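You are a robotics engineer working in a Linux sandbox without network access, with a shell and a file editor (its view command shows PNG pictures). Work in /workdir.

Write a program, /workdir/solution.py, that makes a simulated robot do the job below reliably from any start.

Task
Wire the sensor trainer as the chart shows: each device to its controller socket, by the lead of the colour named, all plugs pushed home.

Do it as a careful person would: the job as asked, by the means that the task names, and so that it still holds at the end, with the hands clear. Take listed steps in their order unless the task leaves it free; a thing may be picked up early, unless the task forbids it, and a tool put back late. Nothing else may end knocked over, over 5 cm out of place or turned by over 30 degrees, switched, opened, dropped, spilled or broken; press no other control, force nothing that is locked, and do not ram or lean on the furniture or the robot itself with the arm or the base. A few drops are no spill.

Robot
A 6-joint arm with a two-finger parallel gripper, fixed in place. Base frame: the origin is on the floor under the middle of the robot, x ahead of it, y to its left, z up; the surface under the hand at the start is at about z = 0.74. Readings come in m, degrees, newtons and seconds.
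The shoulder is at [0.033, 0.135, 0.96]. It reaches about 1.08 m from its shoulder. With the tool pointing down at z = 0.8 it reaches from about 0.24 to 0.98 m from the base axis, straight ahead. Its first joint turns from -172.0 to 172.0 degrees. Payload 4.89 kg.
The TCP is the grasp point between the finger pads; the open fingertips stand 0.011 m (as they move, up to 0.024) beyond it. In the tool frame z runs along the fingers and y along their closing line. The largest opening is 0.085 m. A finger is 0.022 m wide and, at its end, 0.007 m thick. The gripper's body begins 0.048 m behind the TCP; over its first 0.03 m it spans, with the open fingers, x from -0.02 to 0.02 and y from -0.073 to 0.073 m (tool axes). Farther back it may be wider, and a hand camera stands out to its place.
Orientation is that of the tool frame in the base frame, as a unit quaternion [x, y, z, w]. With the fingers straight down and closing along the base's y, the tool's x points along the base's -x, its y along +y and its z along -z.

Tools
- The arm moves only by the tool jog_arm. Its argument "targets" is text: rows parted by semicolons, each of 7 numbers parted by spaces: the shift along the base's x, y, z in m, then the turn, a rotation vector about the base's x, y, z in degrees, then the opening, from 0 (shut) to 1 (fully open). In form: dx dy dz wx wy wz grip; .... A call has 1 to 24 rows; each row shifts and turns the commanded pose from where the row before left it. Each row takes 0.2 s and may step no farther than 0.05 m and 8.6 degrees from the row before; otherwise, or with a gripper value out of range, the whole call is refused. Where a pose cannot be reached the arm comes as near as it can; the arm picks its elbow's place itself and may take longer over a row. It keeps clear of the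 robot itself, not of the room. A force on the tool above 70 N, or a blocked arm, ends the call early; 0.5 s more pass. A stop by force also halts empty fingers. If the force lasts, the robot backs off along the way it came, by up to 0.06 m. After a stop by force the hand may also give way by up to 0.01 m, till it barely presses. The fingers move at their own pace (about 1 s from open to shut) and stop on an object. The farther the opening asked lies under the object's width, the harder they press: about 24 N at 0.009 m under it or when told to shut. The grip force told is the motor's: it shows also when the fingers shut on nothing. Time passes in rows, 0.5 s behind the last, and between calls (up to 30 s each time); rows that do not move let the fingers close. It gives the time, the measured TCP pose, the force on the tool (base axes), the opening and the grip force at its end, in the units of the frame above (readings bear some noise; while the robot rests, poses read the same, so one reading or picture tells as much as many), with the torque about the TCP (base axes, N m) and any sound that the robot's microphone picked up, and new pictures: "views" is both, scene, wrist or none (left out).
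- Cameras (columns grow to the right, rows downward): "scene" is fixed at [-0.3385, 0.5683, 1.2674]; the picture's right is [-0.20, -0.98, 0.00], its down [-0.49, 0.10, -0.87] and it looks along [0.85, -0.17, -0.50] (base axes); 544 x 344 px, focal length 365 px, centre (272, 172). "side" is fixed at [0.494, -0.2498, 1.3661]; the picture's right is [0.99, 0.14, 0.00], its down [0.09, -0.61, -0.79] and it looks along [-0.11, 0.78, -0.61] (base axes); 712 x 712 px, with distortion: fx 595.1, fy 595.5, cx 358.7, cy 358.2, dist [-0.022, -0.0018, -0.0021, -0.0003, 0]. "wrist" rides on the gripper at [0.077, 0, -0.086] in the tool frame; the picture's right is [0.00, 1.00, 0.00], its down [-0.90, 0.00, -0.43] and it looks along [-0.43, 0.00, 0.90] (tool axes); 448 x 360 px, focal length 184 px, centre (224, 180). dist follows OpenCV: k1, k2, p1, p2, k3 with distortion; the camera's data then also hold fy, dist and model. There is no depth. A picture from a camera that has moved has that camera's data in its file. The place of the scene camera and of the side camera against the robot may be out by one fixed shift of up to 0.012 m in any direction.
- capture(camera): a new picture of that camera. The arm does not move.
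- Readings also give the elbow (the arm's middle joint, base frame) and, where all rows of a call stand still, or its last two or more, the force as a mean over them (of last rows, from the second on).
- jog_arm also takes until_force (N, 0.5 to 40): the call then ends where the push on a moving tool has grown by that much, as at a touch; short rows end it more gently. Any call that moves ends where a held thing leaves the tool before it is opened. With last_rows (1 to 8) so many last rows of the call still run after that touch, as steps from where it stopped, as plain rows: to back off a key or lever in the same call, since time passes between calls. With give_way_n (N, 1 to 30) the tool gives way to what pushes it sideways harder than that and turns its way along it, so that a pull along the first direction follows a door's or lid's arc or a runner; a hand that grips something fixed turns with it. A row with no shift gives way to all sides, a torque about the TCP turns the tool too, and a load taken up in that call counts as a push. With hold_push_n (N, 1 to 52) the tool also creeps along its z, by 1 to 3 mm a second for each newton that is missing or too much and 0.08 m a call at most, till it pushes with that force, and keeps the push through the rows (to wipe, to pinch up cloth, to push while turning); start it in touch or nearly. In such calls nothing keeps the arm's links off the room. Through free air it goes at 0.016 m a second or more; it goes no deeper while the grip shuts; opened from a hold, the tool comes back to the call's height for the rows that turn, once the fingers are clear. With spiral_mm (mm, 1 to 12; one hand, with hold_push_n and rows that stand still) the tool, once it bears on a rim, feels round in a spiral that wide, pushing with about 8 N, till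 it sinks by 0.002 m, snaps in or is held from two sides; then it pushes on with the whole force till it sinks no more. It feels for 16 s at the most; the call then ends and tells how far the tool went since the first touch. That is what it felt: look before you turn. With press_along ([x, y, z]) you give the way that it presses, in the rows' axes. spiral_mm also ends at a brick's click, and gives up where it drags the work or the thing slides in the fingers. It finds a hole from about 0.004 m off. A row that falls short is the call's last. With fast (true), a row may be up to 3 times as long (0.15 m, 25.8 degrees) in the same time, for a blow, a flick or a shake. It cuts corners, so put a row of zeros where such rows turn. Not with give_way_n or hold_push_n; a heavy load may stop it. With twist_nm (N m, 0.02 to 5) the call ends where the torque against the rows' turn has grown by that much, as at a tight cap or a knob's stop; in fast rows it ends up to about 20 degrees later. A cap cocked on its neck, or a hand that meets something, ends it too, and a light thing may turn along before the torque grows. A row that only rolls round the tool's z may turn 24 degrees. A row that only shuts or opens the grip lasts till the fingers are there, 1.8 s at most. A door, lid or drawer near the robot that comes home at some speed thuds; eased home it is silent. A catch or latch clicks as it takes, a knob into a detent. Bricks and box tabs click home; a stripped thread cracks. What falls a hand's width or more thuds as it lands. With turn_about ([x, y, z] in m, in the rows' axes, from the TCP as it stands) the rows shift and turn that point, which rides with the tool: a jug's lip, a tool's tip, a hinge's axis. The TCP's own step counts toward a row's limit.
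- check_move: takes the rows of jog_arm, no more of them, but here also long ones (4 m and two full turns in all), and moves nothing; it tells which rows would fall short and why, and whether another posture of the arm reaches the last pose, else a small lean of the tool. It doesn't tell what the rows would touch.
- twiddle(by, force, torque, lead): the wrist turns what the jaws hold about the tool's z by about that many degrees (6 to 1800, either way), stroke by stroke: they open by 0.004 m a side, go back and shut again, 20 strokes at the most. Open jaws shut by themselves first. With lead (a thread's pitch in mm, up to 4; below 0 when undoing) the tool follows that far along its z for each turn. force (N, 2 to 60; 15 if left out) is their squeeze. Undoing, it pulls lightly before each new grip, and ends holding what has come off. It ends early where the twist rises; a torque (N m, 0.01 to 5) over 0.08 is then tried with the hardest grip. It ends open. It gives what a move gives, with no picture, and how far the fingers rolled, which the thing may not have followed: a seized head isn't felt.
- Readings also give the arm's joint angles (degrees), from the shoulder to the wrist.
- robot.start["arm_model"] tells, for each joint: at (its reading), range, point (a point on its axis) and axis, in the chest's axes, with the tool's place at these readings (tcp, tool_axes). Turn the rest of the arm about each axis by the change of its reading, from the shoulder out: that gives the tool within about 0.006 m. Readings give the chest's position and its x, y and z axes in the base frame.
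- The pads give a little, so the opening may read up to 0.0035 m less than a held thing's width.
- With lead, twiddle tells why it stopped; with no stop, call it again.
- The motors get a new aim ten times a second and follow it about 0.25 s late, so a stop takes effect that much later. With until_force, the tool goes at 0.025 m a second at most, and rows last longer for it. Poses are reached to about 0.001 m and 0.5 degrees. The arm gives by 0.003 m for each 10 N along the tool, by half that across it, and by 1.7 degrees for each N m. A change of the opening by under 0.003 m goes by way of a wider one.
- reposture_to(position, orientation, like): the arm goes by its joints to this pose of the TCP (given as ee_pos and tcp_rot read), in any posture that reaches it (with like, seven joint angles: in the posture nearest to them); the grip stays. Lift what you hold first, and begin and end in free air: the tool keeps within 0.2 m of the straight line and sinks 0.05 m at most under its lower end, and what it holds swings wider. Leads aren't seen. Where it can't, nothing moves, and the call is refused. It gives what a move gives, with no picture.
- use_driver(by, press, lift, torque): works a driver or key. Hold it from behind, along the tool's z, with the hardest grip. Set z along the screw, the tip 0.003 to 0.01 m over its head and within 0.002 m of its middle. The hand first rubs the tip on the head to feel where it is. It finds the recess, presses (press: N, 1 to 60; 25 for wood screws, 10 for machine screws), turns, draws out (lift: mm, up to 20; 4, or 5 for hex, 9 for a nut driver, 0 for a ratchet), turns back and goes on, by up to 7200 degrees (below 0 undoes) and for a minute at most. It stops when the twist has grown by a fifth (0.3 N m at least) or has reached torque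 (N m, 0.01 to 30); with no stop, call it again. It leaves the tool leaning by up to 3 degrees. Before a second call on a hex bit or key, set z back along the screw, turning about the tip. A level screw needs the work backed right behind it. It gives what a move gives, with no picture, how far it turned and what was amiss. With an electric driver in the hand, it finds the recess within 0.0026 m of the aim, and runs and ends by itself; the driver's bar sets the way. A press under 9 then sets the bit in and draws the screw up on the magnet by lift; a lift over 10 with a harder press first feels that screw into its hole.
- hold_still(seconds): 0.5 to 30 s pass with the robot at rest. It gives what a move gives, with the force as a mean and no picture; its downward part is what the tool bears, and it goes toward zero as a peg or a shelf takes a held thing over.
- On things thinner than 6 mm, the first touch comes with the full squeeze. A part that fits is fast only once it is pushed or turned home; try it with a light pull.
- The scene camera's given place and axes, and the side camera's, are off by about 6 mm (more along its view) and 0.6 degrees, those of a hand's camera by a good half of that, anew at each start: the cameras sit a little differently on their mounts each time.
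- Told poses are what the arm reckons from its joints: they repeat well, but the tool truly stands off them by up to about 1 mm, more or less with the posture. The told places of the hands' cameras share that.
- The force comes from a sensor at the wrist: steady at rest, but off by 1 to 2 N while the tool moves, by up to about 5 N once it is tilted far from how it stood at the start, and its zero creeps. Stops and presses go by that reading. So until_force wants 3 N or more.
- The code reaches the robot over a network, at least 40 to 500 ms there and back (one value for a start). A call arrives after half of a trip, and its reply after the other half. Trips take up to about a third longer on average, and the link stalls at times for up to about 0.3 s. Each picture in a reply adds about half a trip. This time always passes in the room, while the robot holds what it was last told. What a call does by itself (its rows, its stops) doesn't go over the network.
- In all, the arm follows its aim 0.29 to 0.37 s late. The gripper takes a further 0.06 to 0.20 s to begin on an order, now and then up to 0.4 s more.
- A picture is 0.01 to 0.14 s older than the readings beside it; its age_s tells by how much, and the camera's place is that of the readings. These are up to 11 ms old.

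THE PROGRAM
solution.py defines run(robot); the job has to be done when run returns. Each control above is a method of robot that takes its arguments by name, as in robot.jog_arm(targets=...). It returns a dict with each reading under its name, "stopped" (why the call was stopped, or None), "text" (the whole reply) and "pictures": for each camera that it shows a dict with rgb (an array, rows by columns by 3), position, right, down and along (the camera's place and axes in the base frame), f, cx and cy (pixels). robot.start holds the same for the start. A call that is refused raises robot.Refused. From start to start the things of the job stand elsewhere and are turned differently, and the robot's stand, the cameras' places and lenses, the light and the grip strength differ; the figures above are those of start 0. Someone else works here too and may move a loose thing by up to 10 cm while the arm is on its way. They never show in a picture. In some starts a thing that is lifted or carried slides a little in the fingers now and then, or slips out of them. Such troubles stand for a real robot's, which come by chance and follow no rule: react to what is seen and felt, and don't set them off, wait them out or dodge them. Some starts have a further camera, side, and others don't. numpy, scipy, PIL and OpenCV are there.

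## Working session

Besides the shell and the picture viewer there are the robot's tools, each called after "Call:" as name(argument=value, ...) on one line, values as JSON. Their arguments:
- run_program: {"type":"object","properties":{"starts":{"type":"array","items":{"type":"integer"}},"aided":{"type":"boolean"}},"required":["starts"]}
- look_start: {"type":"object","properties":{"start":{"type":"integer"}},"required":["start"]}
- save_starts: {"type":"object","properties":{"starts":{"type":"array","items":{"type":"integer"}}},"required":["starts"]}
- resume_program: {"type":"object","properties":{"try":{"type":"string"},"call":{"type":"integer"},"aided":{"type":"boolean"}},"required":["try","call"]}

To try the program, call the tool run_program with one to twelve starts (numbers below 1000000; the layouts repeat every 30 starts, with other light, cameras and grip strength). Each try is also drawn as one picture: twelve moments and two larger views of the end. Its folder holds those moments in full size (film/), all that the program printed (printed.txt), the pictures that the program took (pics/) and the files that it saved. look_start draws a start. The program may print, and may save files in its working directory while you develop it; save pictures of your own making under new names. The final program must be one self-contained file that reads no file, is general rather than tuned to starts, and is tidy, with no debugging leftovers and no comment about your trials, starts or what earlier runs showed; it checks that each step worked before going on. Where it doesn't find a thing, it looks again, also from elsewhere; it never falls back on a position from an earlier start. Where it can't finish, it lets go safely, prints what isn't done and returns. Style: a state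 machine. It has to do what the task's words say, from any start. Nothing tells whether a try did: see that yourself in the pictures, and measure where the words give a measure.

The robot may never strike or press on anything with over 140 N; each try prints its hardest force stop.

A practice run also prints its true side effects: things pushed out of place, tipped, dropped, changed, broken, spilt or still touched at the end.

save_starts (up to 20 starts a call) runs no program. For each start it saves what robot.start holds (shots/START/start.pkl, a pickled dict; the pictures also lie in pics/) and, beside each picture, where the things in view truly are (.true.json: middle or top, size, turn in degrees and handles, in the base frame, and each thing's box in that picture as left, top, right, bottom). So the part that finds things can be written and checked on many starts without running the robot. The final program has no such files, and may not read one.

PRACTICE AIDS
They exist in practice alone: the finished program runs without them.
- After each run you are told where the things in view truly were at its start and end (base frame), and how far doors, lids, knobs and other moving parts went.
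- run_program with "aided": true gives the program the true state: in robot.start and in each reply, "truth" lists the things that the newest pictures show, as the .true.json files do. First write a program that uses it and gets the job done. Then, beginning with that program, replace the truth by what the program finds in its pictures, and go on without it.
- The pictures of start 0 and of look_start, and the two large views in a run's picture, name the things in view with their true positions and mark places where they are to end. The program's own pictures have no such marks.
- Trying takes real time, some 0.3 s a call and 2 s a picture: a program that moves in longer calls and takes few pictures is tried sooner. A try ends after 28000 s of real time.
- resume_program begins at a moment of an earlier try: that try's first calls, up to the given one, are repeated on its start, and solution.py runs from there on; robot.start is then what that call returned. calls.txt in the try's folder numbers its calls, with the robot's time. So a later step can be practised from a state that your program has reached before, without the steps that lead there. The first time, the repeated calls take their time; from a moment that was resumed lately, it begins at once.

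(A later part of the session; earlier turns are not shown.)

View /workdir/runs/010_start22/film.png

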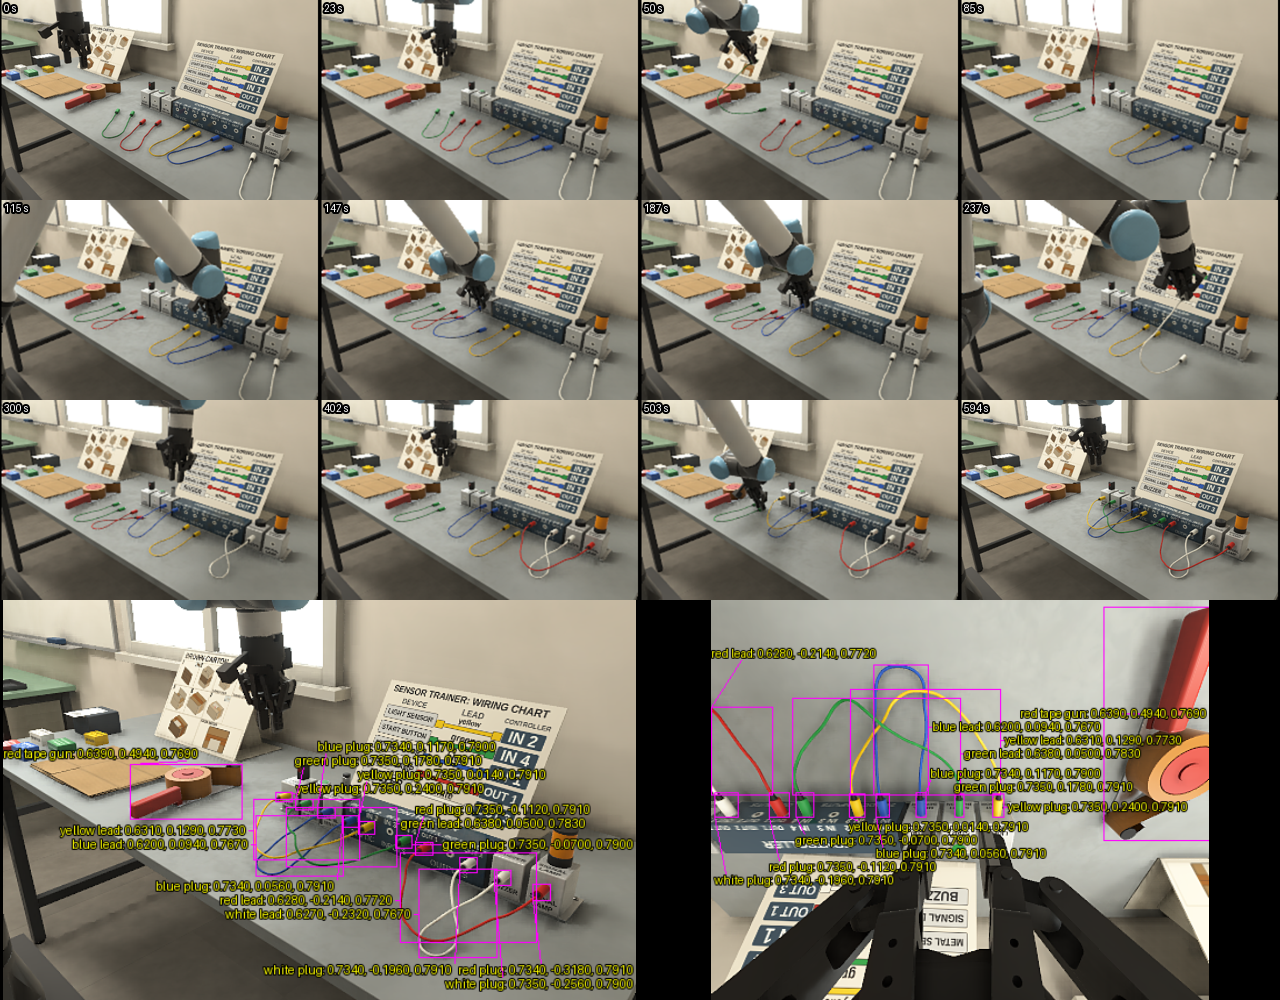

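Call:
run_program(starts=[30,31,33,35,36,39,43,48,54,55,56,58], aided=true)

```text
start 30: the program ran to its end; ended at 676 s after 248 calls; force stops 0; side effects: none; picture: runs/011_start30/film.png
truly, at the start (base frame, m): yellow lead middle [0.391, 0.345, 0.743]; yellow plug middle [0.431, 0.462, 0.747], turned -35.0 degrees; yellow plug middle [0.487, 0.422, 0.747], turned -35.0 degrees; green lead middle [0.101, 0.566, 0.743]; green plug middle [0.206, 0.629, 0.747], turned -75.0 degrees; green plug middle [0.224, 0.564, 0.747], turned -75.0 degrees; blue lead middle [0.486, 0.284, 0.743]; blue plug middle [0.545, 0.393, 0.747], turned -44.0 degrees; blue plug middle [0.593, 0.345, 0.747], turned -45.0 degrees; red lead middle [0.316, 0.538, 0.743]; red plug middle [0.366, 0.651, 0.747], turned -40.0 degrees; red plug middle [0.418, 0.607, 0.747], turned -40.0 degrees; white lead middle [0.526, 0.144, 0.743]; white plug middle [0.535, 0.266, 0.747], turned -20.0 degrees; white plug middle [0.598, 0.243, 0.747], turned -20.0 degrees
truly, at the end (base frame, m): yellow lead middle [0.323, 0.57, 0.77]; yellow plug middle [0.315, 0.724, 0.791], turned -44.0 degrees; yellow plug middle [0.474, 0.564, 0.789], turned -42.0 degrees; green lead middle [0.374, 0.524, 0.771]; green plug middle [0.358, 0.681, 0.79], turned -45.0 degrees; green plug middle [0.533, 0.505, 0.791], turned -46.0 degrees; blue lead middle [0.344, 0.534, 0.764]; blue plug middle [0.402, 0.637, 0.79], turned -45.0 degrees; blue plug middle [0.445, 0.594, 0.79], turned -44.0 degrees; red lead middle [0.561, 0.332, 0.771]; red plug middle [0.709, 0.33, 0.79], turned -44.0 degrees; red plug middle [0.563, 0.475, 0.791], turned 139.0 degrees; white lead middle [0.559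, 0.334, 0.769]; white plug middle [0.665, 0.373, 0.79], turned -43.0 degrees; white plug middle [0.623, 0.416, 0.791], turned -46.0 degrees; red tape gun middle [0.067, 0.836, 0.769], turned 55.0 degrees
real 950 s; All leads are wired as the chart shows.

start 31: the program ran to its end; ended at 741 s after 280 calls; force stops 0; side effects: none; picture: runs/011_start31/film.png
truly, at the start (base frame, m): yellow lead middle [0.455, -0.397, 0.743]; yellow plug middle [0.543, -0.483, 0.747], turned -150.0 degrees; yellow plug middle [0.484, -0.517, 0.747], turned -150.0 degrees; green lead middle [0.673, -0.136, 0.743]; green plug middle [0.729, -0.245, 0.747], turned -169.0 degrees; green plug middle [0.662, -0.259, 0.747], turned -169.0 degrees; blue lead middle [0.241, -0.509, 0.743]; blue plug middle [0.364, -0.518, 0.747], turned -111.0 degrees; blue plug middle [0.34, -0.582, 0.747], turned -110.0 degrees; red lead middle [0.376, -0.284, 0.743]; red plug middle [0.467, -0.367, 0.747], turned -148.0 degrees; red plug middle [0.409, -0.403, 0.747], turned -149.0 degrees; white lead middle [0.175, -0.532, 0.745]; white plug middle [0.276, -0.601, 0.747], turned -136.0 degrees; white plug middle [0.227, -0.644, 0.747], turned -142.0 degrees
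truly, at the end (base frame, m): yellow lead middle [0.57, -0.338, 0.771]; yellow plug middle [0.565, -0.474, 0.791], turned 43.0 degrees; yellow plug middle [0.724, -0.314, 0.791], turned -135.0 degrees; green lead middle [0.531, -0.372, 0.768]; green plug middle [0.68, -0.358, 0.791], turned -136.0 degrees; green plug middle [0.505, -0.534, 0.791], turned -136.0 degrees; blue lead middle [0.53, -0.354, 0.769]; blue plug middle [0.594, -0.445, 0.79], turned -135.0 degrees; blue plug middle [0.636, -0.402, 0.79], turned -135.0 degrees; red lead middle [0.326, -0.561, 0.77]; red plug middle [0.474, -0.564, 0.79], turned -133.0 degrees; red plug middle [0.33, -0.709, 0.791], turned -136.0 degrees; white lead middle [0.315, -0.571, 0.766]; white plug middle [0.374, -0.665, 0.791], turned -135.0 degrees; white plug middle [0.416, -0.622, 0.791], turned -136.0 degrees; red tape gun middle [0.836, -0.067, 0.769], turned -35.0 degrees
real 1081 s; All leads are wired as the chart shows.

start 33: the program ran to its end; ended at 1664 s after 606 calls; force stops 0; side effects: none; picture: runs/011_start33/film.png
truly, at the start (base frame, m): yellow lead middle [0.583, -0.137, 0.745]; yellow plug middle [0.697, -0.1, 0.747], turned -86.0 degrees; yellow plug middle [0.702, -0.168, 0.747], turned -85.0 degrees; green lead middle [0.577, 0.233, 0.743]; green plug middle [0.699, 0.247, 0.747], turned -100.0 degrees; green plug middle [0.688, 0.18, 0.747], turned -100.0 degrees; blue lead middle [0.53, -0.034, 0.743]; blue plug middle [0.652, -0.049, 0.747], turned -113.0 degrees; blue plug middle [0.626, -0.111, 0.747], turned -113.0 degrees; red lead middle [0.579, 0.062, 0.743]; red plug middle [0.694, 0.107, 0.747], turned -85.0 degrees; red plug middle [0.7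, 0.039, 0.747], turned -85.0 degrees; white lead middle [0.498, -0.173, 0.743]; white plug middle [0.621, -0.163, 0.747], turned -101.0 degrees; white plug middle [0.607, -0.23, 0.747], turned -101.0 degrees; red tape gun middle [0.639, 0.494, 0.769], turned 10.0 degrees
truly, at the end (base frame, m): yellow lead middle [0.632, 0.134, 0.776]; yellow plug middle [0.734, 0.014, 0.789], turned -90.0 degrees; yellow plug middle [0.735, 0.24, 0.79], turned 91.0 degrees; green lead middle [0.634, 0.058, 0.772]; green plug middle [0.735, 0.178, 0.791], turned -91.0 degrees; green plug middle [0.734, -0.069, 0.791], turned -94.0 degrees; blue lead middle [0.626, 0.08, 0.766]; blue plug middle [0.734, 0.056, 0.79], turned -92.0 degrees; blue plug middle [0.735, 0.116, 0.79], turned -90.0 degrees; red lead middle [0.674, -0.385, 0.75]; red plug middle [0.652, -0.316, 0.747], turned -61.0 degrees; red plug middle [0.608, -0.3, 0.75], turned 63.0 degrees; white lead middle [0.62, -0.226, 0.766]; white plug middle [0.734, -0.195, 0.79], turned -92.0 degrees; white plug middle [0.735, -0.256, 0.79], turned -90.0 degrees; red tape gun middle [0.639, 0.494, 0.769], turned 10.0 degrees
real 2045 s; Not done: red into SIGNAL LAMP, red into OUT 1

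start 35: the program ran to its end; ended at 717 s after 275 calls; force stops 0; side effects: none; picture: runs/011_start35/film.png
truly, at the start (base frame, m): yellow lead middle [0.62, -0.003, 0.743]; yellow plug middle [0.738, -0.017, 0.747], turned -112.0 degrees; yellow plug middle [0.726, -0.063, 0.747], turned -105.0 degrees; green lead middle [0.639, 0.23, 0.743]; green plug middle [0.762, 0.24, 0.747], turned -101.0 degrees; green plug middle [0.748, 0.173, 0.747], turned -101.0 degrees; blue lead middle [0.699, -0.118, 0.743]; blue plug middle [0.816, -0.154, 0.747], turned -123.0 degrees; blue plug middle [0.78, -0.211, 0.747], turned -123.0 degrees; red lead middle [0.694, -0.003, 0.745]; red plug middle [0.805, 0.045, 0.747], turned -84.0 degrees; red plug middle [0.818, -0.024, 0.747], turned -86.0 degrees; white lead middle [0.721, -0.386, 0.743]; white plug middle [0.821, -0.314, 0.747], turned -70.0 degrees; white plug middle [0.844, -0.378, 0.747], turned -70.0 degrees
truly, at the end (base frame, m): yellow lead middle [0.734, 0.135, 0.768]; yellow plug middle [0.835, 0.014, 0.79], turned -90.0 degrees; yellow plug middle [0.834, 0.24, 0.79], turned 90.0 degrees; green lead middle [0.74, 0.05, 0.781]; green plug middle [0.835, -0.07, 0.79], turned 88.0 degrees; green plug middle [0.834, 0.178, 0.791], turned -91.0 degrees; blue lead middle [0.735, 0.126, 0.767]; blue plug middle [0.834, 0.116, 0.791], turned -89.0 degrees; blue plug middle [0.835, 0.056, 0.79], turned -89.0 degrees; red lead middle [0.728, -0.215, 0.769]; red plug middle [0.835, -0.112, 0.791], turned -89.0 degrees; red plug middle [0.834, -0.317, 0.79], turned -91.0 degrees; white lead middle [0.729, -0.24, 0.767]; white plug middle [0.835, -0.256, 0.79], turned -90.0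 degrees; white plug middle [0.834, -0.195, 0.79], turned -92.0 degrees; red tape gun middle [0.739, 0.494, 0.769], turned 10.0 degrees
real 1075 s; All leads are wired as the chart shows.

start 36: the program ran to its end; ended at 627 s after 251 calls; force stops 0; side effects: none; picture: runs/011_start36/film.png
truly, at the start (base frame, m): yellow lead middle [0.502, -0.063, 0.743]; yellow plug middle [0.618, -0.104, 0.747], turned -125.0 degrees; yellow plug middle [0.578, -0.159, 0.747], turned -124.0 degrees; green lead middle [0.495, 0.062, 0.744]; green plug middle [0.572, 0.158, 0.747], turned -54.0 degrees; green plug middle [0.611, 0.103, 0.747], turned -54.0 degrees; blue lead middle [0.542, -0.24, 0.743]; blue plug middle [0.664, -0.224, 0.747], turned -98.0 degrees; blue plug middle [0.654, -0.291, 0.747], turned -98.0 degrees; red lead middle [0.451, -0.007, 0.745]; red plug middle [0.572, 0.018, 0.748], turned -93.0 degrees; red plug middle [0.567, -0.048, 0.747], turned -97.0 degrees; white lead middle [0.452, -0.268, 0.744]; white plug middle [0.574, -0.261, 0.747], turned -104.0 degrees; white plug middle [0.56, -0.328, 0.747], turned -103.0 degrees
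truly, at the end (base frame, m): yellow lead middle [0.622, 0.01, 0.793]; yellow plug middle [0.685, -0.086, 0.79], turned 87.0 degrees; yellow plug middle [0.684, 0.139, 0.79], turned -87.0 degrees; green lead middle [0.595, -0.052, 0.775]; green plug middle [0.685, -0.169, 0.79], turned 86.0 degrees; green plug middle [0.684, 0.078, 0.79], turned -89.0 degrees; blue lead middle [0.572, -0.016, 0.775]; blue plug middle [0.684, -0.043, 0.791], turned -92.0 degrees; blue plug middle [0.684, 0.016, 0.791], turned -95.0 degrees; red lead middle [0.578, -0.315, 0.772]; red plug middle [0.684, -0.211, 0.791], turned -91.0 degrees; red plug middle [0.684, -0.418, 0.791], turned -90.0 degrees; white lead middle [0.57, -0.328, 0.766]; white plug middle [0.685, -0.296, 0.791], turned -89.0 degrees; white plug middle [0.685, -0.356, 0.79], turned -90.0 degrees; red tape gun middle [0.589, 0.394, 0.769], turned 10.0 degrees
real 976 s; All leads are wired as the chart shows.

start 39: the program ran to its end; ended at 704 s after 256 calls; force stops 0; side effects: none; picture: runs/011_start39/film.png
truly, at the start (base frame, m): yellow lead middle [0.548, -0.176, 0.743]; yellow plug middle [0.642, -0.096, 0.747], turned -66.0 degrees; yellow plug middle [0.67, -0.158, 0.747], turned -66.0 degrees; green lead middle [0.508, 0.138, 0.743]; green plug middle [0.631, 0.144, 0.747], turned -103.0 degrees; green plug middle [0.615, 0.078, 0.747], turned -103.0 degrees; blue lead middle [0.578, -0.27, 0.744]; blue plug middle [0.688, -0.209, 0.747], turned -77.0 degrees; blue plug middle [0.698, -0.277, 0.747], turned -75.0 degrees; red lead middle [0.578, 0.029, 0.743]; red plug middle [0.696, 0.07, 0.747], turned -90.0 degrees; red plug middle [0.696, 0.002, 0.747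], turned -90.0 degrees; white lead middle [0.574, -0.354, 0.744]; white plug middle [0.693, -0.39, 0.747], turned -121.0 degrees; white plug middle [0.654, -0.446, 0.747], turned -124.0 degrees
truly, at the end (base frame, m): yellow lead middle [0.632, 0.025, 0.77]; yellow plug middle [0.734, 0.14, 0.791], turned -88.0 degrees; yellow plug middle [0.735, -0.086, 0.79], turned -91.0 degrees; green lead middle [0.638, -0.055, 0.768]; green plug middle [0.734, -0.17, 0.79], turned 89.0 degrees; green plug middle [0.734, 0.078, 0.79], turned -89.0 degrees; blue lead middle [0.638, -0.053, 0.769]; blue plug middle [0.734, 0.016, 0.791], turned -89.0 degrees; blue plug middle [0.733, -0.043, 0.79], turned -92.0 degrees; red lead middle [0.634, -0.31, 0.776]; red plug middle [0.734, -0.418, 0.791], turned -89.0 degrees; red plug middle [0.735, -0.212, 0.791], turned 95.0 degrees; white lead middle [0.62, -0.328, 0.767]; white plug middle [0.734, -0.296, 0.791], turned -90.0 degrees; white plug middle [0.735, -0.356, 0.79], turned -90.0 degrees; red tape gun middle [0.639, 0.394, 0.769], turned 10.0 degrees
real 954 s; All leads are wired as the chart shows.

start 43: the program ran to its end; ended at 647 s after 250 calls; force stops 0; side effects: none; picture: runs/011_start43/film.png
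truly, at the start (base frame, m): yellow lead middle [0.639, -0.002, 0.743]; yellow plug middle [0.762, 0.006, 0.747], turned -102.0 degrees; yellow plug middle [0.748, -0.06, 0.747], turned -102.0 degrees; green lead middle [0.584, 0.155, 0.743]; green plug middle [0.707, 0.154, 0.747], turned -108.0 degrees; green plug middle [0.688, 0.089, 0.747], turned -106.0 degrees; blue lead middle [0.62, -0.143, 0.743]; blue plug middle [0.736, -0.101, 0.747], turned -86.0 degrees; blue plug middle [0.741, -0.169, 0.747], turned -86.0 degrees; red lead middle [0.679, 0.159, 0.744]; red plug middle [0.798, 0.167, 0.747], turned -102.0 degrees; red plug middle [0.79, 0.1, 0.747], turned -102.0 degrees; white lead middle [0.591, -0.239, 0.743]; white plug middle [0.709, -0.275, 0.747], turned -123.0 degrees; white plug middle [0.672, -0.332, 0.747], turned -123.0 degrees
truly, at the end (base frame, m): yellow lead middle [0.731, 0.128, 0.772]; yellow plug middle [0.834, 0.241, 0.791], turned -92.0 degrees; yellow plug middle [0.834, 0.014, 0.791], turned -89.0 degrees; green lead middle [0.736, 0.055, 0.767]; green plug middle [0.834, 0.178, 0.791], turned -89.0 degrees; green plug middle [0.834, -0.069, 0.791], turned -92.0 degrees; blue lead middle [0.726, 0.096, 0.767]; blue plug middle [0.834, 0.056, 0.791], turned -92.0 degrees; blue plug middle [0.835, 0.116, 0.79], turned -91.0 degrees; red lead middle [0.729, -0.215, 0.767]; red plug middle [0.834, -0.112, 0.791], turned -90.0 degrees; red plug middle [0.834, -0.317, 0.791], turned -93.0 degrees; white lead middle [0.733, -0.224, 0.77]; white plug middle [0.834, -0.256, 0.791], turned -91.0 degrees; white plug middle [0.834, -0.197, 0.79], turned -87.0 degrees; red tape gun middle [0.739, 0.494, 0.769], turned 10.0 degrees
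real 923 s; All leads are wired as the chart shows.

start 48: the program ran to its end; ended at 595 s after 233 calls; force stops 0; side effects: none; picture: runs/011_start48/film.png
truly, at the start (base frame, m): yellow lead middle [0.694, -0.039, 0.744]; yellow plug middle [0.814, -0.007, 0.747], turned -83.0 degrees; yellow plug middle [0.809, -0.053, 0.747], turned -81.0 degrees; green lead middle [0.582, 0.14, 0.739]; green plug middle [0.702, 0.16, 0.747], turned -96.0 degrees; green plug middle [0.695, 0.093, 0.747], turned -96.0 degrees; blue lead middle [0.656, -0.168, 0.743]; blue plug middle [0.778, -0.147, 0.747], turned -96.0 degrees; blue plug middle [0.77, -0.215, 0.747], turned -96.0 degrees; red lead middle [0.745, 0.036, 0.743]; red plug middle [0.841, 0.114, 0.747], turned -66.0 degrees; red plug middle [0.865, 0.051, 0.747], turned -68.0 degrees; white lead middle [0.677, -0.268, 0.743]; white plug middle [0.799, -0.256, 0.747], turned -100.0 degrees; white plug middle [0.787, -0.323, 0.747], turned -100.0 degrees
truly, at the end (base frame, m): yellow lead middle [0.784, 0.137, 0.767]; yellow plug middle [0.884, 0.24, 0.791], turned -89.0 degrees; yellow plug middle [0.885, 0.015, 0.79], turned -91.0 degrees; green lead middle [0.794, 0.045, 0.767]; green plug middle [0.884, -0.07, 0.79], turned 91.0 degrees; green plug middle [0.884, 0.178, 0.79], turned -88.0 degrees; blue lead middle [0.774, 0.085, 0.77]; blue plug middle [0.885, 0.057, 0.79], turned -91.0 degrees; blue plug middle [0.885, 0.117, 0.79], turned -91.0 degrees; red lead middle [0.779, -0.215, 0.767]; red plug middle [0.885, -0.112, 0.791], turned -89.0 degrees; red plug middle [0.884, -0.318, 0.79], turned -90.0 degrees; white lead middle [0.782, -0.223, 0.773]; white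 plug middle [0.885, -0.256, 0.79], turned -90.0 degrees; white plug middle [0.884, -0.196, 0.791], turned -89.0 degrees; red tape gun middle [0.789, 0.494, 0.769], turned 10.0 degrees
real 852 s; All leads are wired as the chart shows.

start 54: the program ran to its end; ended at 591 s after 246 calls; force stops 0; side effects: none; picture: runs/011_start54/film.png
truly, at the start (base frame, m): yellow lead middle [0.387, 0.451, 0.744]; yellow plug middle [0.49, 0.518, 0.748], turned -72.0 degrees; yellow plug middle [0.511, 0.453, 0.747], turned -73.0 degrees; green lead middle [0.189, 0.683, 0.743]; green plug middle [0.281, 0.765, 0.747], turned -64.0 degrees; green plug middle [0.31, 0.704, 0.747], turned -64.0 degrees; blue lead middle [0.519, 0.354, 0.743]; blue plug middle [0.592, 0.453, 0.747], turned -52.0 degrees; blue plug middle [0.634, 0.4, 0.747], turned -52.0 degrees; red lead middle [0.401, 0.53, 0.743]; red plug middle [0.386, 0.651, 0.747], turned -9.0 degrees; red plug middle [0.453, 0.641, 0.747], turned -9.0 degrees; white lead middle [0.632, 0.205, 0.743]; white plug middle [0.684, 0.317, 0.747], turned -41.0 degrees; white plug middle [0.735, 0.272, 0.747], turned -41.0 degrees
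truly, at the end (base frame, m): yellow lead middle [0.357, 0.616, 0.777]; yellow plug middle [0.51, 0.6, 0.79], turned -45.0 degrees; yellow plug middle [0.35, 0.76, 0.791], turned 140.0 degrees; green lead middle [0.414, 0.556, 0.779]; green plug middle [0.569, 0.541, 0.791], turned 133.0 degrees; green plug middle [0.394, 0.716, 0.791], turned -44.0 degrees; blue lead middle [0.38, 0.575, 0.767]; blue plug middle [0.48, 0.63, 0.79], turned -45.0 degrees; blue plug middle [0.437, 0.672, 0.791], turned -46.0 degrees; red lead middle [0.596, 0.367, 0.774]; red plug middle [0.744, 0.366, 0.791], turned -47.0 degrees; red plug middle [0.599, 0.511, 0.791], turned 142.0 degrees; white lead middle [0.59, 0.37, 0.772]; white plug middle [0.7, 0.409, 0.79], turned -45.0 degrees; white plug middle [0.658, 0.452, 0.79], turned -45.0 degrees; red tape gun middle [0.103, 0.872, 0.769], turned 55.0 degrees
real 854 s; All leads are wired as the chart shows.

start 55: the program ran to its end; ended at 719 s after 257 calls; force stops 0; side effects: none; picture: runs/011_start55/film.png
truly, at the start (base frame, m): yellow lead middle [0.566, -0.151, 0.745]; yellow plug middle [0.648, -0.063, 0.747], turned -57.0 degrees; yellow plug middle [0.685, -0.12, 0.747], turned -57.0 degrees; green lead middle [0.541, 0.233, 0.743]; green plug middle [0.664, 0.225, 0.747], turned -110.0 degrees; green plug middle [0.641, 0.161, 0.747], turned -110.0 degrees; blue lead middle [0.59, -0.143, 0.743]; blue plug middle [0.707, -0.183, 0.747], turned -125.0 degrees; blue plug middle [0.668, -0.239, 0.747], turned -125.0 degrees; red lead middle [0.527, 0.038, 0.743]; red plug middle [0.648, 0.058, 0.747], turned -97.0 degrees; red plug middle [0.64, -0.009, 0.747], turned -97.0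 degrees; white lead middle [0.426, -0.26, 0.738]; white plug middle [0.542, -0.22, 0.747], turned -86.0 degrees; white plug middle [0.546, -0.287, 0.747], turned -86.0 degrees
truly, at the end (base frame, m): yellow lead middle [0.633, 0.081, 0.766]; yellow plug middle [0.734, 0.19, 0.79], turned -90.0 degrees; yellow plug middle [0.735, -0.035, 0.79], turned -91.0 degrees; green lead middle [0.634, 0.004, 0.773]; green plug middle [0.734, 0.128, 0.79], turned -88.0 degrees; green plug middle [0.735, -0.119, 0.791], turned -91.0 degrees; blue lead middle [0.626, 0.029, 0.768]; blue plug middle [0.734, 0.006, 0.791], turned -90.0 degrees; blue plug middle [0.734, 0.066, 0.791], turned -89.0 degrees; red lead middle [0.628, -0.267, 0.772]; red plug middle [0.735, -0.162, 0.791], turned -89.0 degrees; red plug middle [0.735, -0.368, 0.791], turned -90.0 degrees; white lead middle [0.62, -0.281, 0.767]; white plug middle [0.734, -0.246, 0.791], turned -89.0 degrees; white plug middle [0.735, -0.306, 0.79], turned -88.0 degrees; red tape gun middle [0.639, 0.444, 0.769], turned 10.0 degrees
real 979 s; All leads are wired as the chart shows.

start 56: the program ran to its end; ended at 639 s after 232 calls; force stops 0; side effects: none; picture: runs/011_start56/film.png
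truly, at the start (base frame, m): yellow lead middle [0.517, 0.014, 0.743]; yellow plug middle [0.639, 0.002, 0.747], turned -112.0 degrees; yellow plug middle [0.615, -0.061, 0.747], turned -112.0 degrees; green lead middle [0.451, 0.158, 0.743]; green plug middle [0.53, 0.229, 0.747], turned -74.0 degrees; green plug middle [0.585, 0.184, 0.747], turned -70.0 degrees; blue lead middle [0.482, -0.177, 0.743]; blue plug middle [0.599, -0.138, 0.747], turned -88.0 degrees; blue plug middle [0.602, -0.206, 0.747], turned -88.0 degrees; red lead middle [0.465, 0.123, 0.745]; red plug middle [0.59, 0.13, 0.747], turned -103.0 degrees; red plug middle [0.569, 0.06, 0.747], turned -104.0 degrees; white lead middle [0.513, -0.32, 0.743]; white plug middle [0.631, -0.286, 0.747], turned -89.0 degrees; white plug middle [0.632, -0.353, 0.747], turned -89.0 degrees
truly, at the end (base frame, m): yellow lead middle [0.581, 0.126, 0.771]; yellow plug middle [0.684, 0.24, 0.791], turned -89.0 degrees; yellow plug middle [0.684, 0.014, 0.791], turned -90.0 degrees; green lead middle [0.585, 0.056, 0.771]; green plug middle [0.684, 0.178, 0.791], turned -91.0 degrees; green plug middle [0.685, -0.07, 0.791], turned -91.0 degrees; blue lead middle [0.577, 0.08, 0.765]; blue plug middle [0.685, 0.056, 0.79], turned -90.0 degrees; blue plug middle [0.684, 0.116, 0.791], turned -90.0 degrees; red lead middle [0.58, -0.211, 0.773]; red plug middle [0.684, -0.317, 0.791], turned -93.0 degrees; red plug middle [0.685, -0.112, 0.791], turned 94.0 degrees; white lead middle [0.579, -0.203, 0.771]; white plug middle [0.684, -0.255, 0.789], turned -92.0 degrees; white plug middle [0.685, -0.196, 0.79], turned -90.0 degrees; red tape gun middle [0.589, 0.494, 0.769], turned 10.0 degrees
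real 897 s; All leads are wired as the chart shows.

start 58: the program ran to its end; ended at 747 s after 231 calls; force stops 0; side effects: none; picture: runs/011_start58/film.png
truly, at the start (base frame, m): yellow lead middle [0.482, 0.033, 0.743]; yellow plug middle [0.6, 0.069, 0.748], turned -88.0 degrees; yellow plug middle [0.6, 0.002, 0.747], turned -89.0 degrees; green lead middle [0.519, 0.417, 0.743]; green plug middle [0.632, 0.369, 0.747], turned -129.0 degrees; green plug middle [0.589, 0.316, 0.747], turned -129.0 degrees; blue lead middle [0.556, -0.038, 0.746]; blue plug middle [0.671, 0.002, 0.747], turned -91.0 degrees; blue plug middle [0.67, -0.066, 0.747], turned -91.0 degrees; red lead middle [0.564, 0.04, 0.744]; red plug middle [0.64, 0.137, 0.747], turned -54.0 degrees; red plug middle [0.679, 0.082, 0.747], turned -54.0 degrees; white lead middle [0.428, -0.058, 0.743]; white plug middle [0.553, -0.077, 0.747], turned -111.0 degrees; white plug middle [0.519, -0.135, 0.747], turned -115.0 degrees; wiring chart middle [0.949, 0.017, 0.873], turned -90.0 degrees
truly, at the end (base frame, m): yellow lead middle [0.583, 0.224, 0.773]; yellow plug middle [0.684, 0.114, 0.791], turned 89.0 degrees; yellow plug middle [0.685, 0.34, 0.79], turned -89.0 degrees; green lead middle [0.587, 0.155, 0.766]; green plug middle [0.685, 0.278, 0.789], turned -90.0 degrees; green plug middle [0.684, 0.03, 0.791], turned -92.0 degrees; blue lead middle [0.586, 0.159, 0.767]; blue plug middle [0.685, 0.216, 0.79], turned -89.0 degrees; blue plug middle [0.685, 0.156, 0.79], turned -90.0 degrees; red lead middle [0.582, -0.11, 0.778]; red plug middle [0.684, -0.218, 0.791], turned -89.0 degrees; red plug middle [0.685, -0.012, 0.791], turned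 95.0 degrees; white lead middle [0.57, -0.126, 0.766]; white plug middle [0.684, -0.096, 0.791], turned -89.0 degrees; white plug middle [0.684, -0.155, 0.79], turned -92.0 degrees; red tape gun middle [0.589, 0.594, 0.769], turned 10.0 degrees
real 1041 s; All leads are wired as the chart shows.
```

```bash
cd /workdir && wc -l dev/*.py && cat dev/a_head.py
```

```text
   266 dev/a_head.py
   323 dev/b_leads.py
    33 dev/base.py
     4 dev/c_chart.py
  1001 dev/clean.py
   408 dev/d_job.py
    17 dev/data.py
    55 dev/exp1.py
    27 dev/exp2.py
    61 dev/exp3.py
    21 dev/geo.py
    19 dev/geo2.py
    47 dev/geo3.py
    35 dev/geo4.py
    52 dev/logtail.py
    17 dev/mont.py
    96 dev/p1.py
   286 dev/v1.py
  2768 total
"""Wires the sensor trainer as its chart shows.

Each lead is lifted by one plug until it hangs free of the others, its lower plug is laid down near
that plug's socket, and then both plugs are pushed home in turn. Places by the trainer are given as
(right, deep, high): along its front, into it, and above the bench. Lengths are in m, angles in degrees.
"""
import heapq
from collections import Counter
from dataclasses import dataclass
from functools import lru_cache
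from itertools import combinations, count

import cv2
import numpy as np
from scipy.optimize import least_squares
from scipy.spatial.transform import Rotation

UP = np.array([0.0, 0.0, 1.0])
BENCH_GUESS = 0.74

# The trainer: its sockets' places along the front, and its height.
SOCKETS = {
    "LIGHT SENSOR": -0.310, "START BUTTON": -0.248, "METAL SENSOR": -0.186,
    "IN 1": -0.126, "IN 2": -0.084, "IN 3": -0.042, "IN 4": 0.0,
    "OUT 1": 0.042, "OUT 2": 0.084, "OUT 3": 0.126,
    "BUZZER": 0.186, "SIGNAL LAMP": 0.248,
}
SOCKET_HEIGHT = 0.050
TRAINER_TOP = 0.077

# The leads: hue and chroma of the coloured ones, and the plugs' barrels.
HUES = {"yellow": (52.0, 1.0), "green": (132.0, 0.45), "blue": (224.0, 0.7), "red": (2.0, 0.85)}
COLOURS = (*HUES, "white")
PLUG_RADIUS = 0.0075
PLUG_HALF_LENGTH = 0.015
SEATED_DEEP = -0.016

# The hand.
FULL_OPENING = 0.085
GRASP_OPENING = 0.028
CAMERA_ON_TOOL = np.array([0.077, 0.0, -0.086])
PLUGGING_TILT = 15.0
TRAVEL_HEIGHT = 0.16


# ---------------------------------------------------------------- geometry

def heading(yaw):
    """Level unit vector at `yaw` degrees."""
    return np.array([np.cos(np.radians(yaw)), np.sin(np.radians(yaw)), 0.0])


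def wrap(angle):
    return (angle + 180.0) % 360.0 - 180.0


def ramp(x, low, high):
    """0 at `low`, 1 at `high`, straight in between."""
    return np.clip((x - low) / (high - low), 0.0, 1.0)


def lattice(*axes):
    """All combinations of the values, one in each row."""
    return np.stack(np.meshgrid(*axes), -1).reshape(-1, len(axes))


def disc(size):
    return cv2.getStructuringElement(cv2.MORPH_ELLIPSE, (size, size))


def sample(image, pixels, outside=0.0):
    """Values of an image at (column, row) places."""
    flat = np.clip(pixels.reshape(-1, 2), -9, 9999).astype(np.float32)
    size = len(flat)
    flat = np.resize(flat, (size // 1024 + 1, 1024, 2))
    values = cv2.remap(image, flat, None, cv2.INTER_LINEAR, borderValue=(outside,) * 3)
    return values.reshape((-1,) + image.shape[2:])[:size].reshape(pixels.shape[:-1] + image.shape[2:])


class View:
    """A picture with its camera; `mount` corrects the camera's told place."""

    def __init__(self, picture, mount=np.zeros(6)):
        self.rgb = picture["rgb"].astype(np.float32)
        told = np.array([picture["right"], picture["down"], picture["along"]], float)
        self.position = np.asarray(picture["position"]) + mount[:3] @ told
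        self.axes = Rotation.from_rotvec(mount[3:]).as_matrix().T @ told
        self.focal = np.array([picture["f"], picture.get("fy", picture["f"])])
        self.centre = np.array([picture["cx"], picture["cy"]]) - 0.5
        self.dist = picture.get("dist")

    def project(self, points):
        local = (points - self.position) @ self.axes.T
        xy = local[..., :2] / np.maximum(local[..., 2:], 1e-3)
        if self.dist is not None:
            k1, k2, p1, p2, k3 = self.dist
            x, y = xy[..., 0], xy[..., 1]
            r2 = np.minimum(x * x + y * y, 2.0)
            gain = 1 + r2 * (k1 + r2 * (k2 + r2 * k3))
            xy = np.stack([x * gain + 2 * p1 * x * y + p2 * (r2 + 2 * x * x),
                           y * gain + 2 * p2 * x * y + p1 * (r2 + 2 * y * y)], -1)
        return xy * self.focal + self.centre

    def sample(self, image, points, outside=0.0):
        """Values of `image` where the points are seen."""
        return sample(image, self.project(points), outside)


class Trainer:
    """The trainer's frame."""

    def __init__(self, x, y, yaw, bench):
        self.origin = np.array([x, y, bench])
        self.yaw = yaw
        self.bench = bench
        self.inward = heading(yaw)
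        self.right = heading(yaw - 90)
        self.axes = np.array([self.right, self.inward, UP])

    def point(self, right, deep, high):
        return self.origin + np.stack(np.broadcast_arrays(right, deep, high), -1) @ self.axes

    def local(self, point):
        return (point - self.origin) @ self.axes.T

    def socket(self, name):
        return self.point(SOCKETS[name], 0.0, SOCKET_HEIGHT)

    def is_hit_by(self, points):
        """Whether any point is within the trainer or the devices on it, with a small margin."""
        right, deep, high = self.local(points).T
        body = (deep > -0.005) & (high < TRAINER_TOP + 0.005)
        devices = (deep > 0.015) & (high < 0.15) & (np.abs(right) > 0.15)
        return np.any((body | devices) & (np.abs(right + 0.03) < 0.32))


# ---------------------------------------------------------------- finding the trainer

def grey_balanced(rgb):
    """The picture scaled so that its dull, bright parts are about (1, 1, 1)."""
    pixels = rgb.reshape(-1, 3)[::7]
    level = pixels.mean(1)
    return rgb / np.maximum(np.median(pixels[level >= np.median(level)], axis=0), 1.0)


def trainer_maps(view):
    """How navy, orange and pale each pixel is."""
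    r, g, b = np.moveaxis(grey_balanced(cv2.GaussianBlur(view.rgb, (0, 0), 0.8)), -1, 0)
    blueness = (b - r) / (b + r + 0.05)
    navy = (ramp(blueness, 0.10, 0.18) * ramp(b, 0.9, 0.7) * ramp(b, 0.12, 0.2)
            * ramp((g - r) / (np.abs(b - r) + 0.01), 0.25, 0.35))
    orange = ramp(-blueness, 0.3, 0.45) * ramp(g / (r + 0.01), 0.35, 0.45) * ramp(g / (r + 0.01), 0.8, 0.7)
    pale = ramp(g, 0.45, 0.7) * ramp(np.abs(blueness), 0.16, 0.1)
    return np.dstack([navy, orange, pale]).astype(np.float32)


def trainer_pattern():
    """Points (right, deep, high) on and around the trainer, and weights for navy, orange and pale there."""
    rows = []
    for right in np.linspace(-0.143, 0.143, 15):
        for deep, high in ((0.0, 0.013), (0.0, 0.037), (0.022, TRAINER_TOP), (0.055, TRAINER_TOP)):
            rows.append((right, deep, high, 1 / 60, 0, 0))
        for deep, high in ((-0.012, 0.0), (0.07, TRAINER_TOP)):
            rows.append((right, deep, high, -1 / 60, 0, 0))
    for right in (right for right in SOCKETS.values() if abs(right) > 0.15):
        for side in (-0.018, 0.018):
            for deep, high in ((0.0, 0.04), (0.0, 0.065), (0.008, TRAINER_TOP)):
                rows.append((right + side, deep, high, -1 / 60, 0, 1 / 100))
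    for high in (0.10, 0.11, 0.12):
        rows.append((SOCKETS["SIGNAL LAMP"], 0.04, high, 0, 0.1, 0))
    rows = np.array(rows)
    return rows[:, :3], rows[:, 3:]


def placed(pattern, poses, bench):
    """The pattern's points for each trainer pose (x, y, yaw)."""
    turn = np.radians(poses[:, 2:])
    cos, sin = np.cos(turn), np.sin(turn)
    return np.stack([poses[:, :1] + pattern[:, 0] * sin + pattern[:, 1] * cos,
                     poses[:, 1:2] - pattern[:, 0] * cos + pattern[:, 1] * sin,
                     bench + pattern[:, 2] + 0 * turn], -1)


def search_trainer(view, bench):
    """The trainer, roughly, from its colours, and how well it matches."""
    maps = trainer_maps(view)
    pattern, weights = trainer_pattern()

    def best_of(poses):
        scores = (view.sample(maps, placed(pattern, poses, bench)) * weights).sum((1, 2))
        return poses[np.argmax(scores)], scores.max()

    cells = lattice(*[np.arange(-1.2, 1.2, 0.015)] * 2, [bench + SOCKET_HEIGHT])
    cells = cells[np.abs(np.hypot(cells[:, 0], cells[:, 1]) - 0.75) < 0.42]
    cells = cells[np.argsort(-view.sample(cv2.blur(maps[..., 0], (7, 7)), cells))[:500]]
    outward = np.degrees(np.arctan2(cells[:, 1], cells[:, 0]))
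    pose, score = best_of(np.concatenate([np.column_stack([cells[:, :2], outward + turn])
                                          for turn in range(-72, 73, 6)]))
    for size in (0.008, 0.008, 0.004, 0.002):
        pose, score = best_of(pose + lattice(*[np.arange(-4, 5)] * 3) * [size, size, size * 250])
    return Trainer(*pose, bench), score


def align_with_holes(view, trainer):
    """The trainer shifted so that its row of sockets falls on dark spots in light rings."""
    grey = grey_balanced(view.rgb).mean(2).astype(np.float32)
    smooth = cv2.GaussianBlur(grey, (0, 0), 0.7)
    ring = np.min([np.roll(smooth, np.round(3 * heading(turn)[:2]).astype(int), (0, 1))
                   for turn in range(0, 360, 45)], 0)
    holes = cv2.GaussianBlur(np.clip(ring - smooth, 0, 0.3), (0, 0), 1.2)
    pattern = np.array([(right, 0.0, SOCKET_HEIGHT) for right in SOCKETS.values()])
    shifts = np.arange(-0.04, 0.04, 0.002)
    poses = lattice(shifts, shifts, np.arange(-6, 6, 0.4)) + [*trainer.origin[:2], trainer.yaw]
    scores = np.sqrt(view.sample(holes, placed(pattern, poses, trainer.bench))).sum(1)
    return Trainer(*poses[np.argmax(scores)], trainer.bench)


def peak(scores):
    """Place (column, row) and height of the maximum, finer than a cell; None at the border."""
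    row, col = np.unravel_index(np.argmax(scores), scores.shape)
    if not (0 < row < scores.shape[0] - 1 and 0 < col < scores.shape[1] - 1):
        return None, 0.0

    def offset(a, b, c):
        return (c - a) / (2 * (2 * b - a - c) + 1e-9)

    return (np.array([col + offset(*scores[row, col - 1:col + 2]),
                      row + offset(*scores[row - 1:row + 2, col])]), scores[row, col])


def find_sockets(view, trainer, reach=0.008):
    """Pixels of the empty sockets (dark hole in a light ring) within `reach` of their places."""
    cell, half = 0.00025, 27
    radius = np.hypot(*np.meshgrid(*[np.arange(-half, half + 1) * cell] * 2))
    ring = cv2.GaussianBlur((radius > 0.0032).astype(np.float32), (0, 0), 4.0)
    mask = (radius < 0.0062).astype(np.float32)
    swing = mask * (ring - ring[mask > 0].mean())
    span = int(reach / cell)
    grid = np.arange(-span - half, span + half + 1) * cell
    grey = grey_balanced(view.rgb).mean(2).astype(np.float32)
    found = {}
    for name, right in SOCKETS.items():
        patch = view.sample(grey, trainer.point(right + grid, 0.0, SOCKET_HEIGHT - grid[:, None]))
        scores = np.nan_to_num(cv2.matchTemplate(patch, ring, cv2.TM_CCOEFF_NORMED, mask=mask),
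                               posinf=0.0, neginf=0.0)
        contrast = cv2.matchTemplate(patch, swing, cv2.TM_CCORR) / (swing ** 2).sum()
        place, score = peak(scores * (contrast > 0.2))
        if score > 0.9:
            shift = (place - span) * cell
            found[name] = view.project(trainer.point(right + shift[0], 0.0, SOCKET_HEIGHT - shift[1]))
    return found


def fit_trainer(sightings, trainer):
    """Trainer pose and camera mount that best explain the sockets seen; also the pixel misfit."""
    def misfit(x):
        model = Trainer(*x[:4])
        errors = []
        for picture, found in sightings:
            view = View(picture, x[4:])
            errors += [view.project(model.socket(name)) - pixel for name, pixel in found.items()]
        return np.concatenate([np.ravel(errors), x[4:7] / 0.01, x[7:] / 0.02, [(x[3] - BENCH_GUESS) / 0.01]])

    guess = np.concatenate([trainer.origin[:2], [trainer.yaw, trainer.bench], np.zeros(6)])
    fit = least_squares(misfit, guess, loss="soft_l1", f_scale=0.4, x_scale=[1e-3, 1e-3, 0.1] + [1e-3] * 7)
    return Trainer(*fit.x[:4]), fit.x[4:], np.median(np.abs(fit.fun[:-7]))
```

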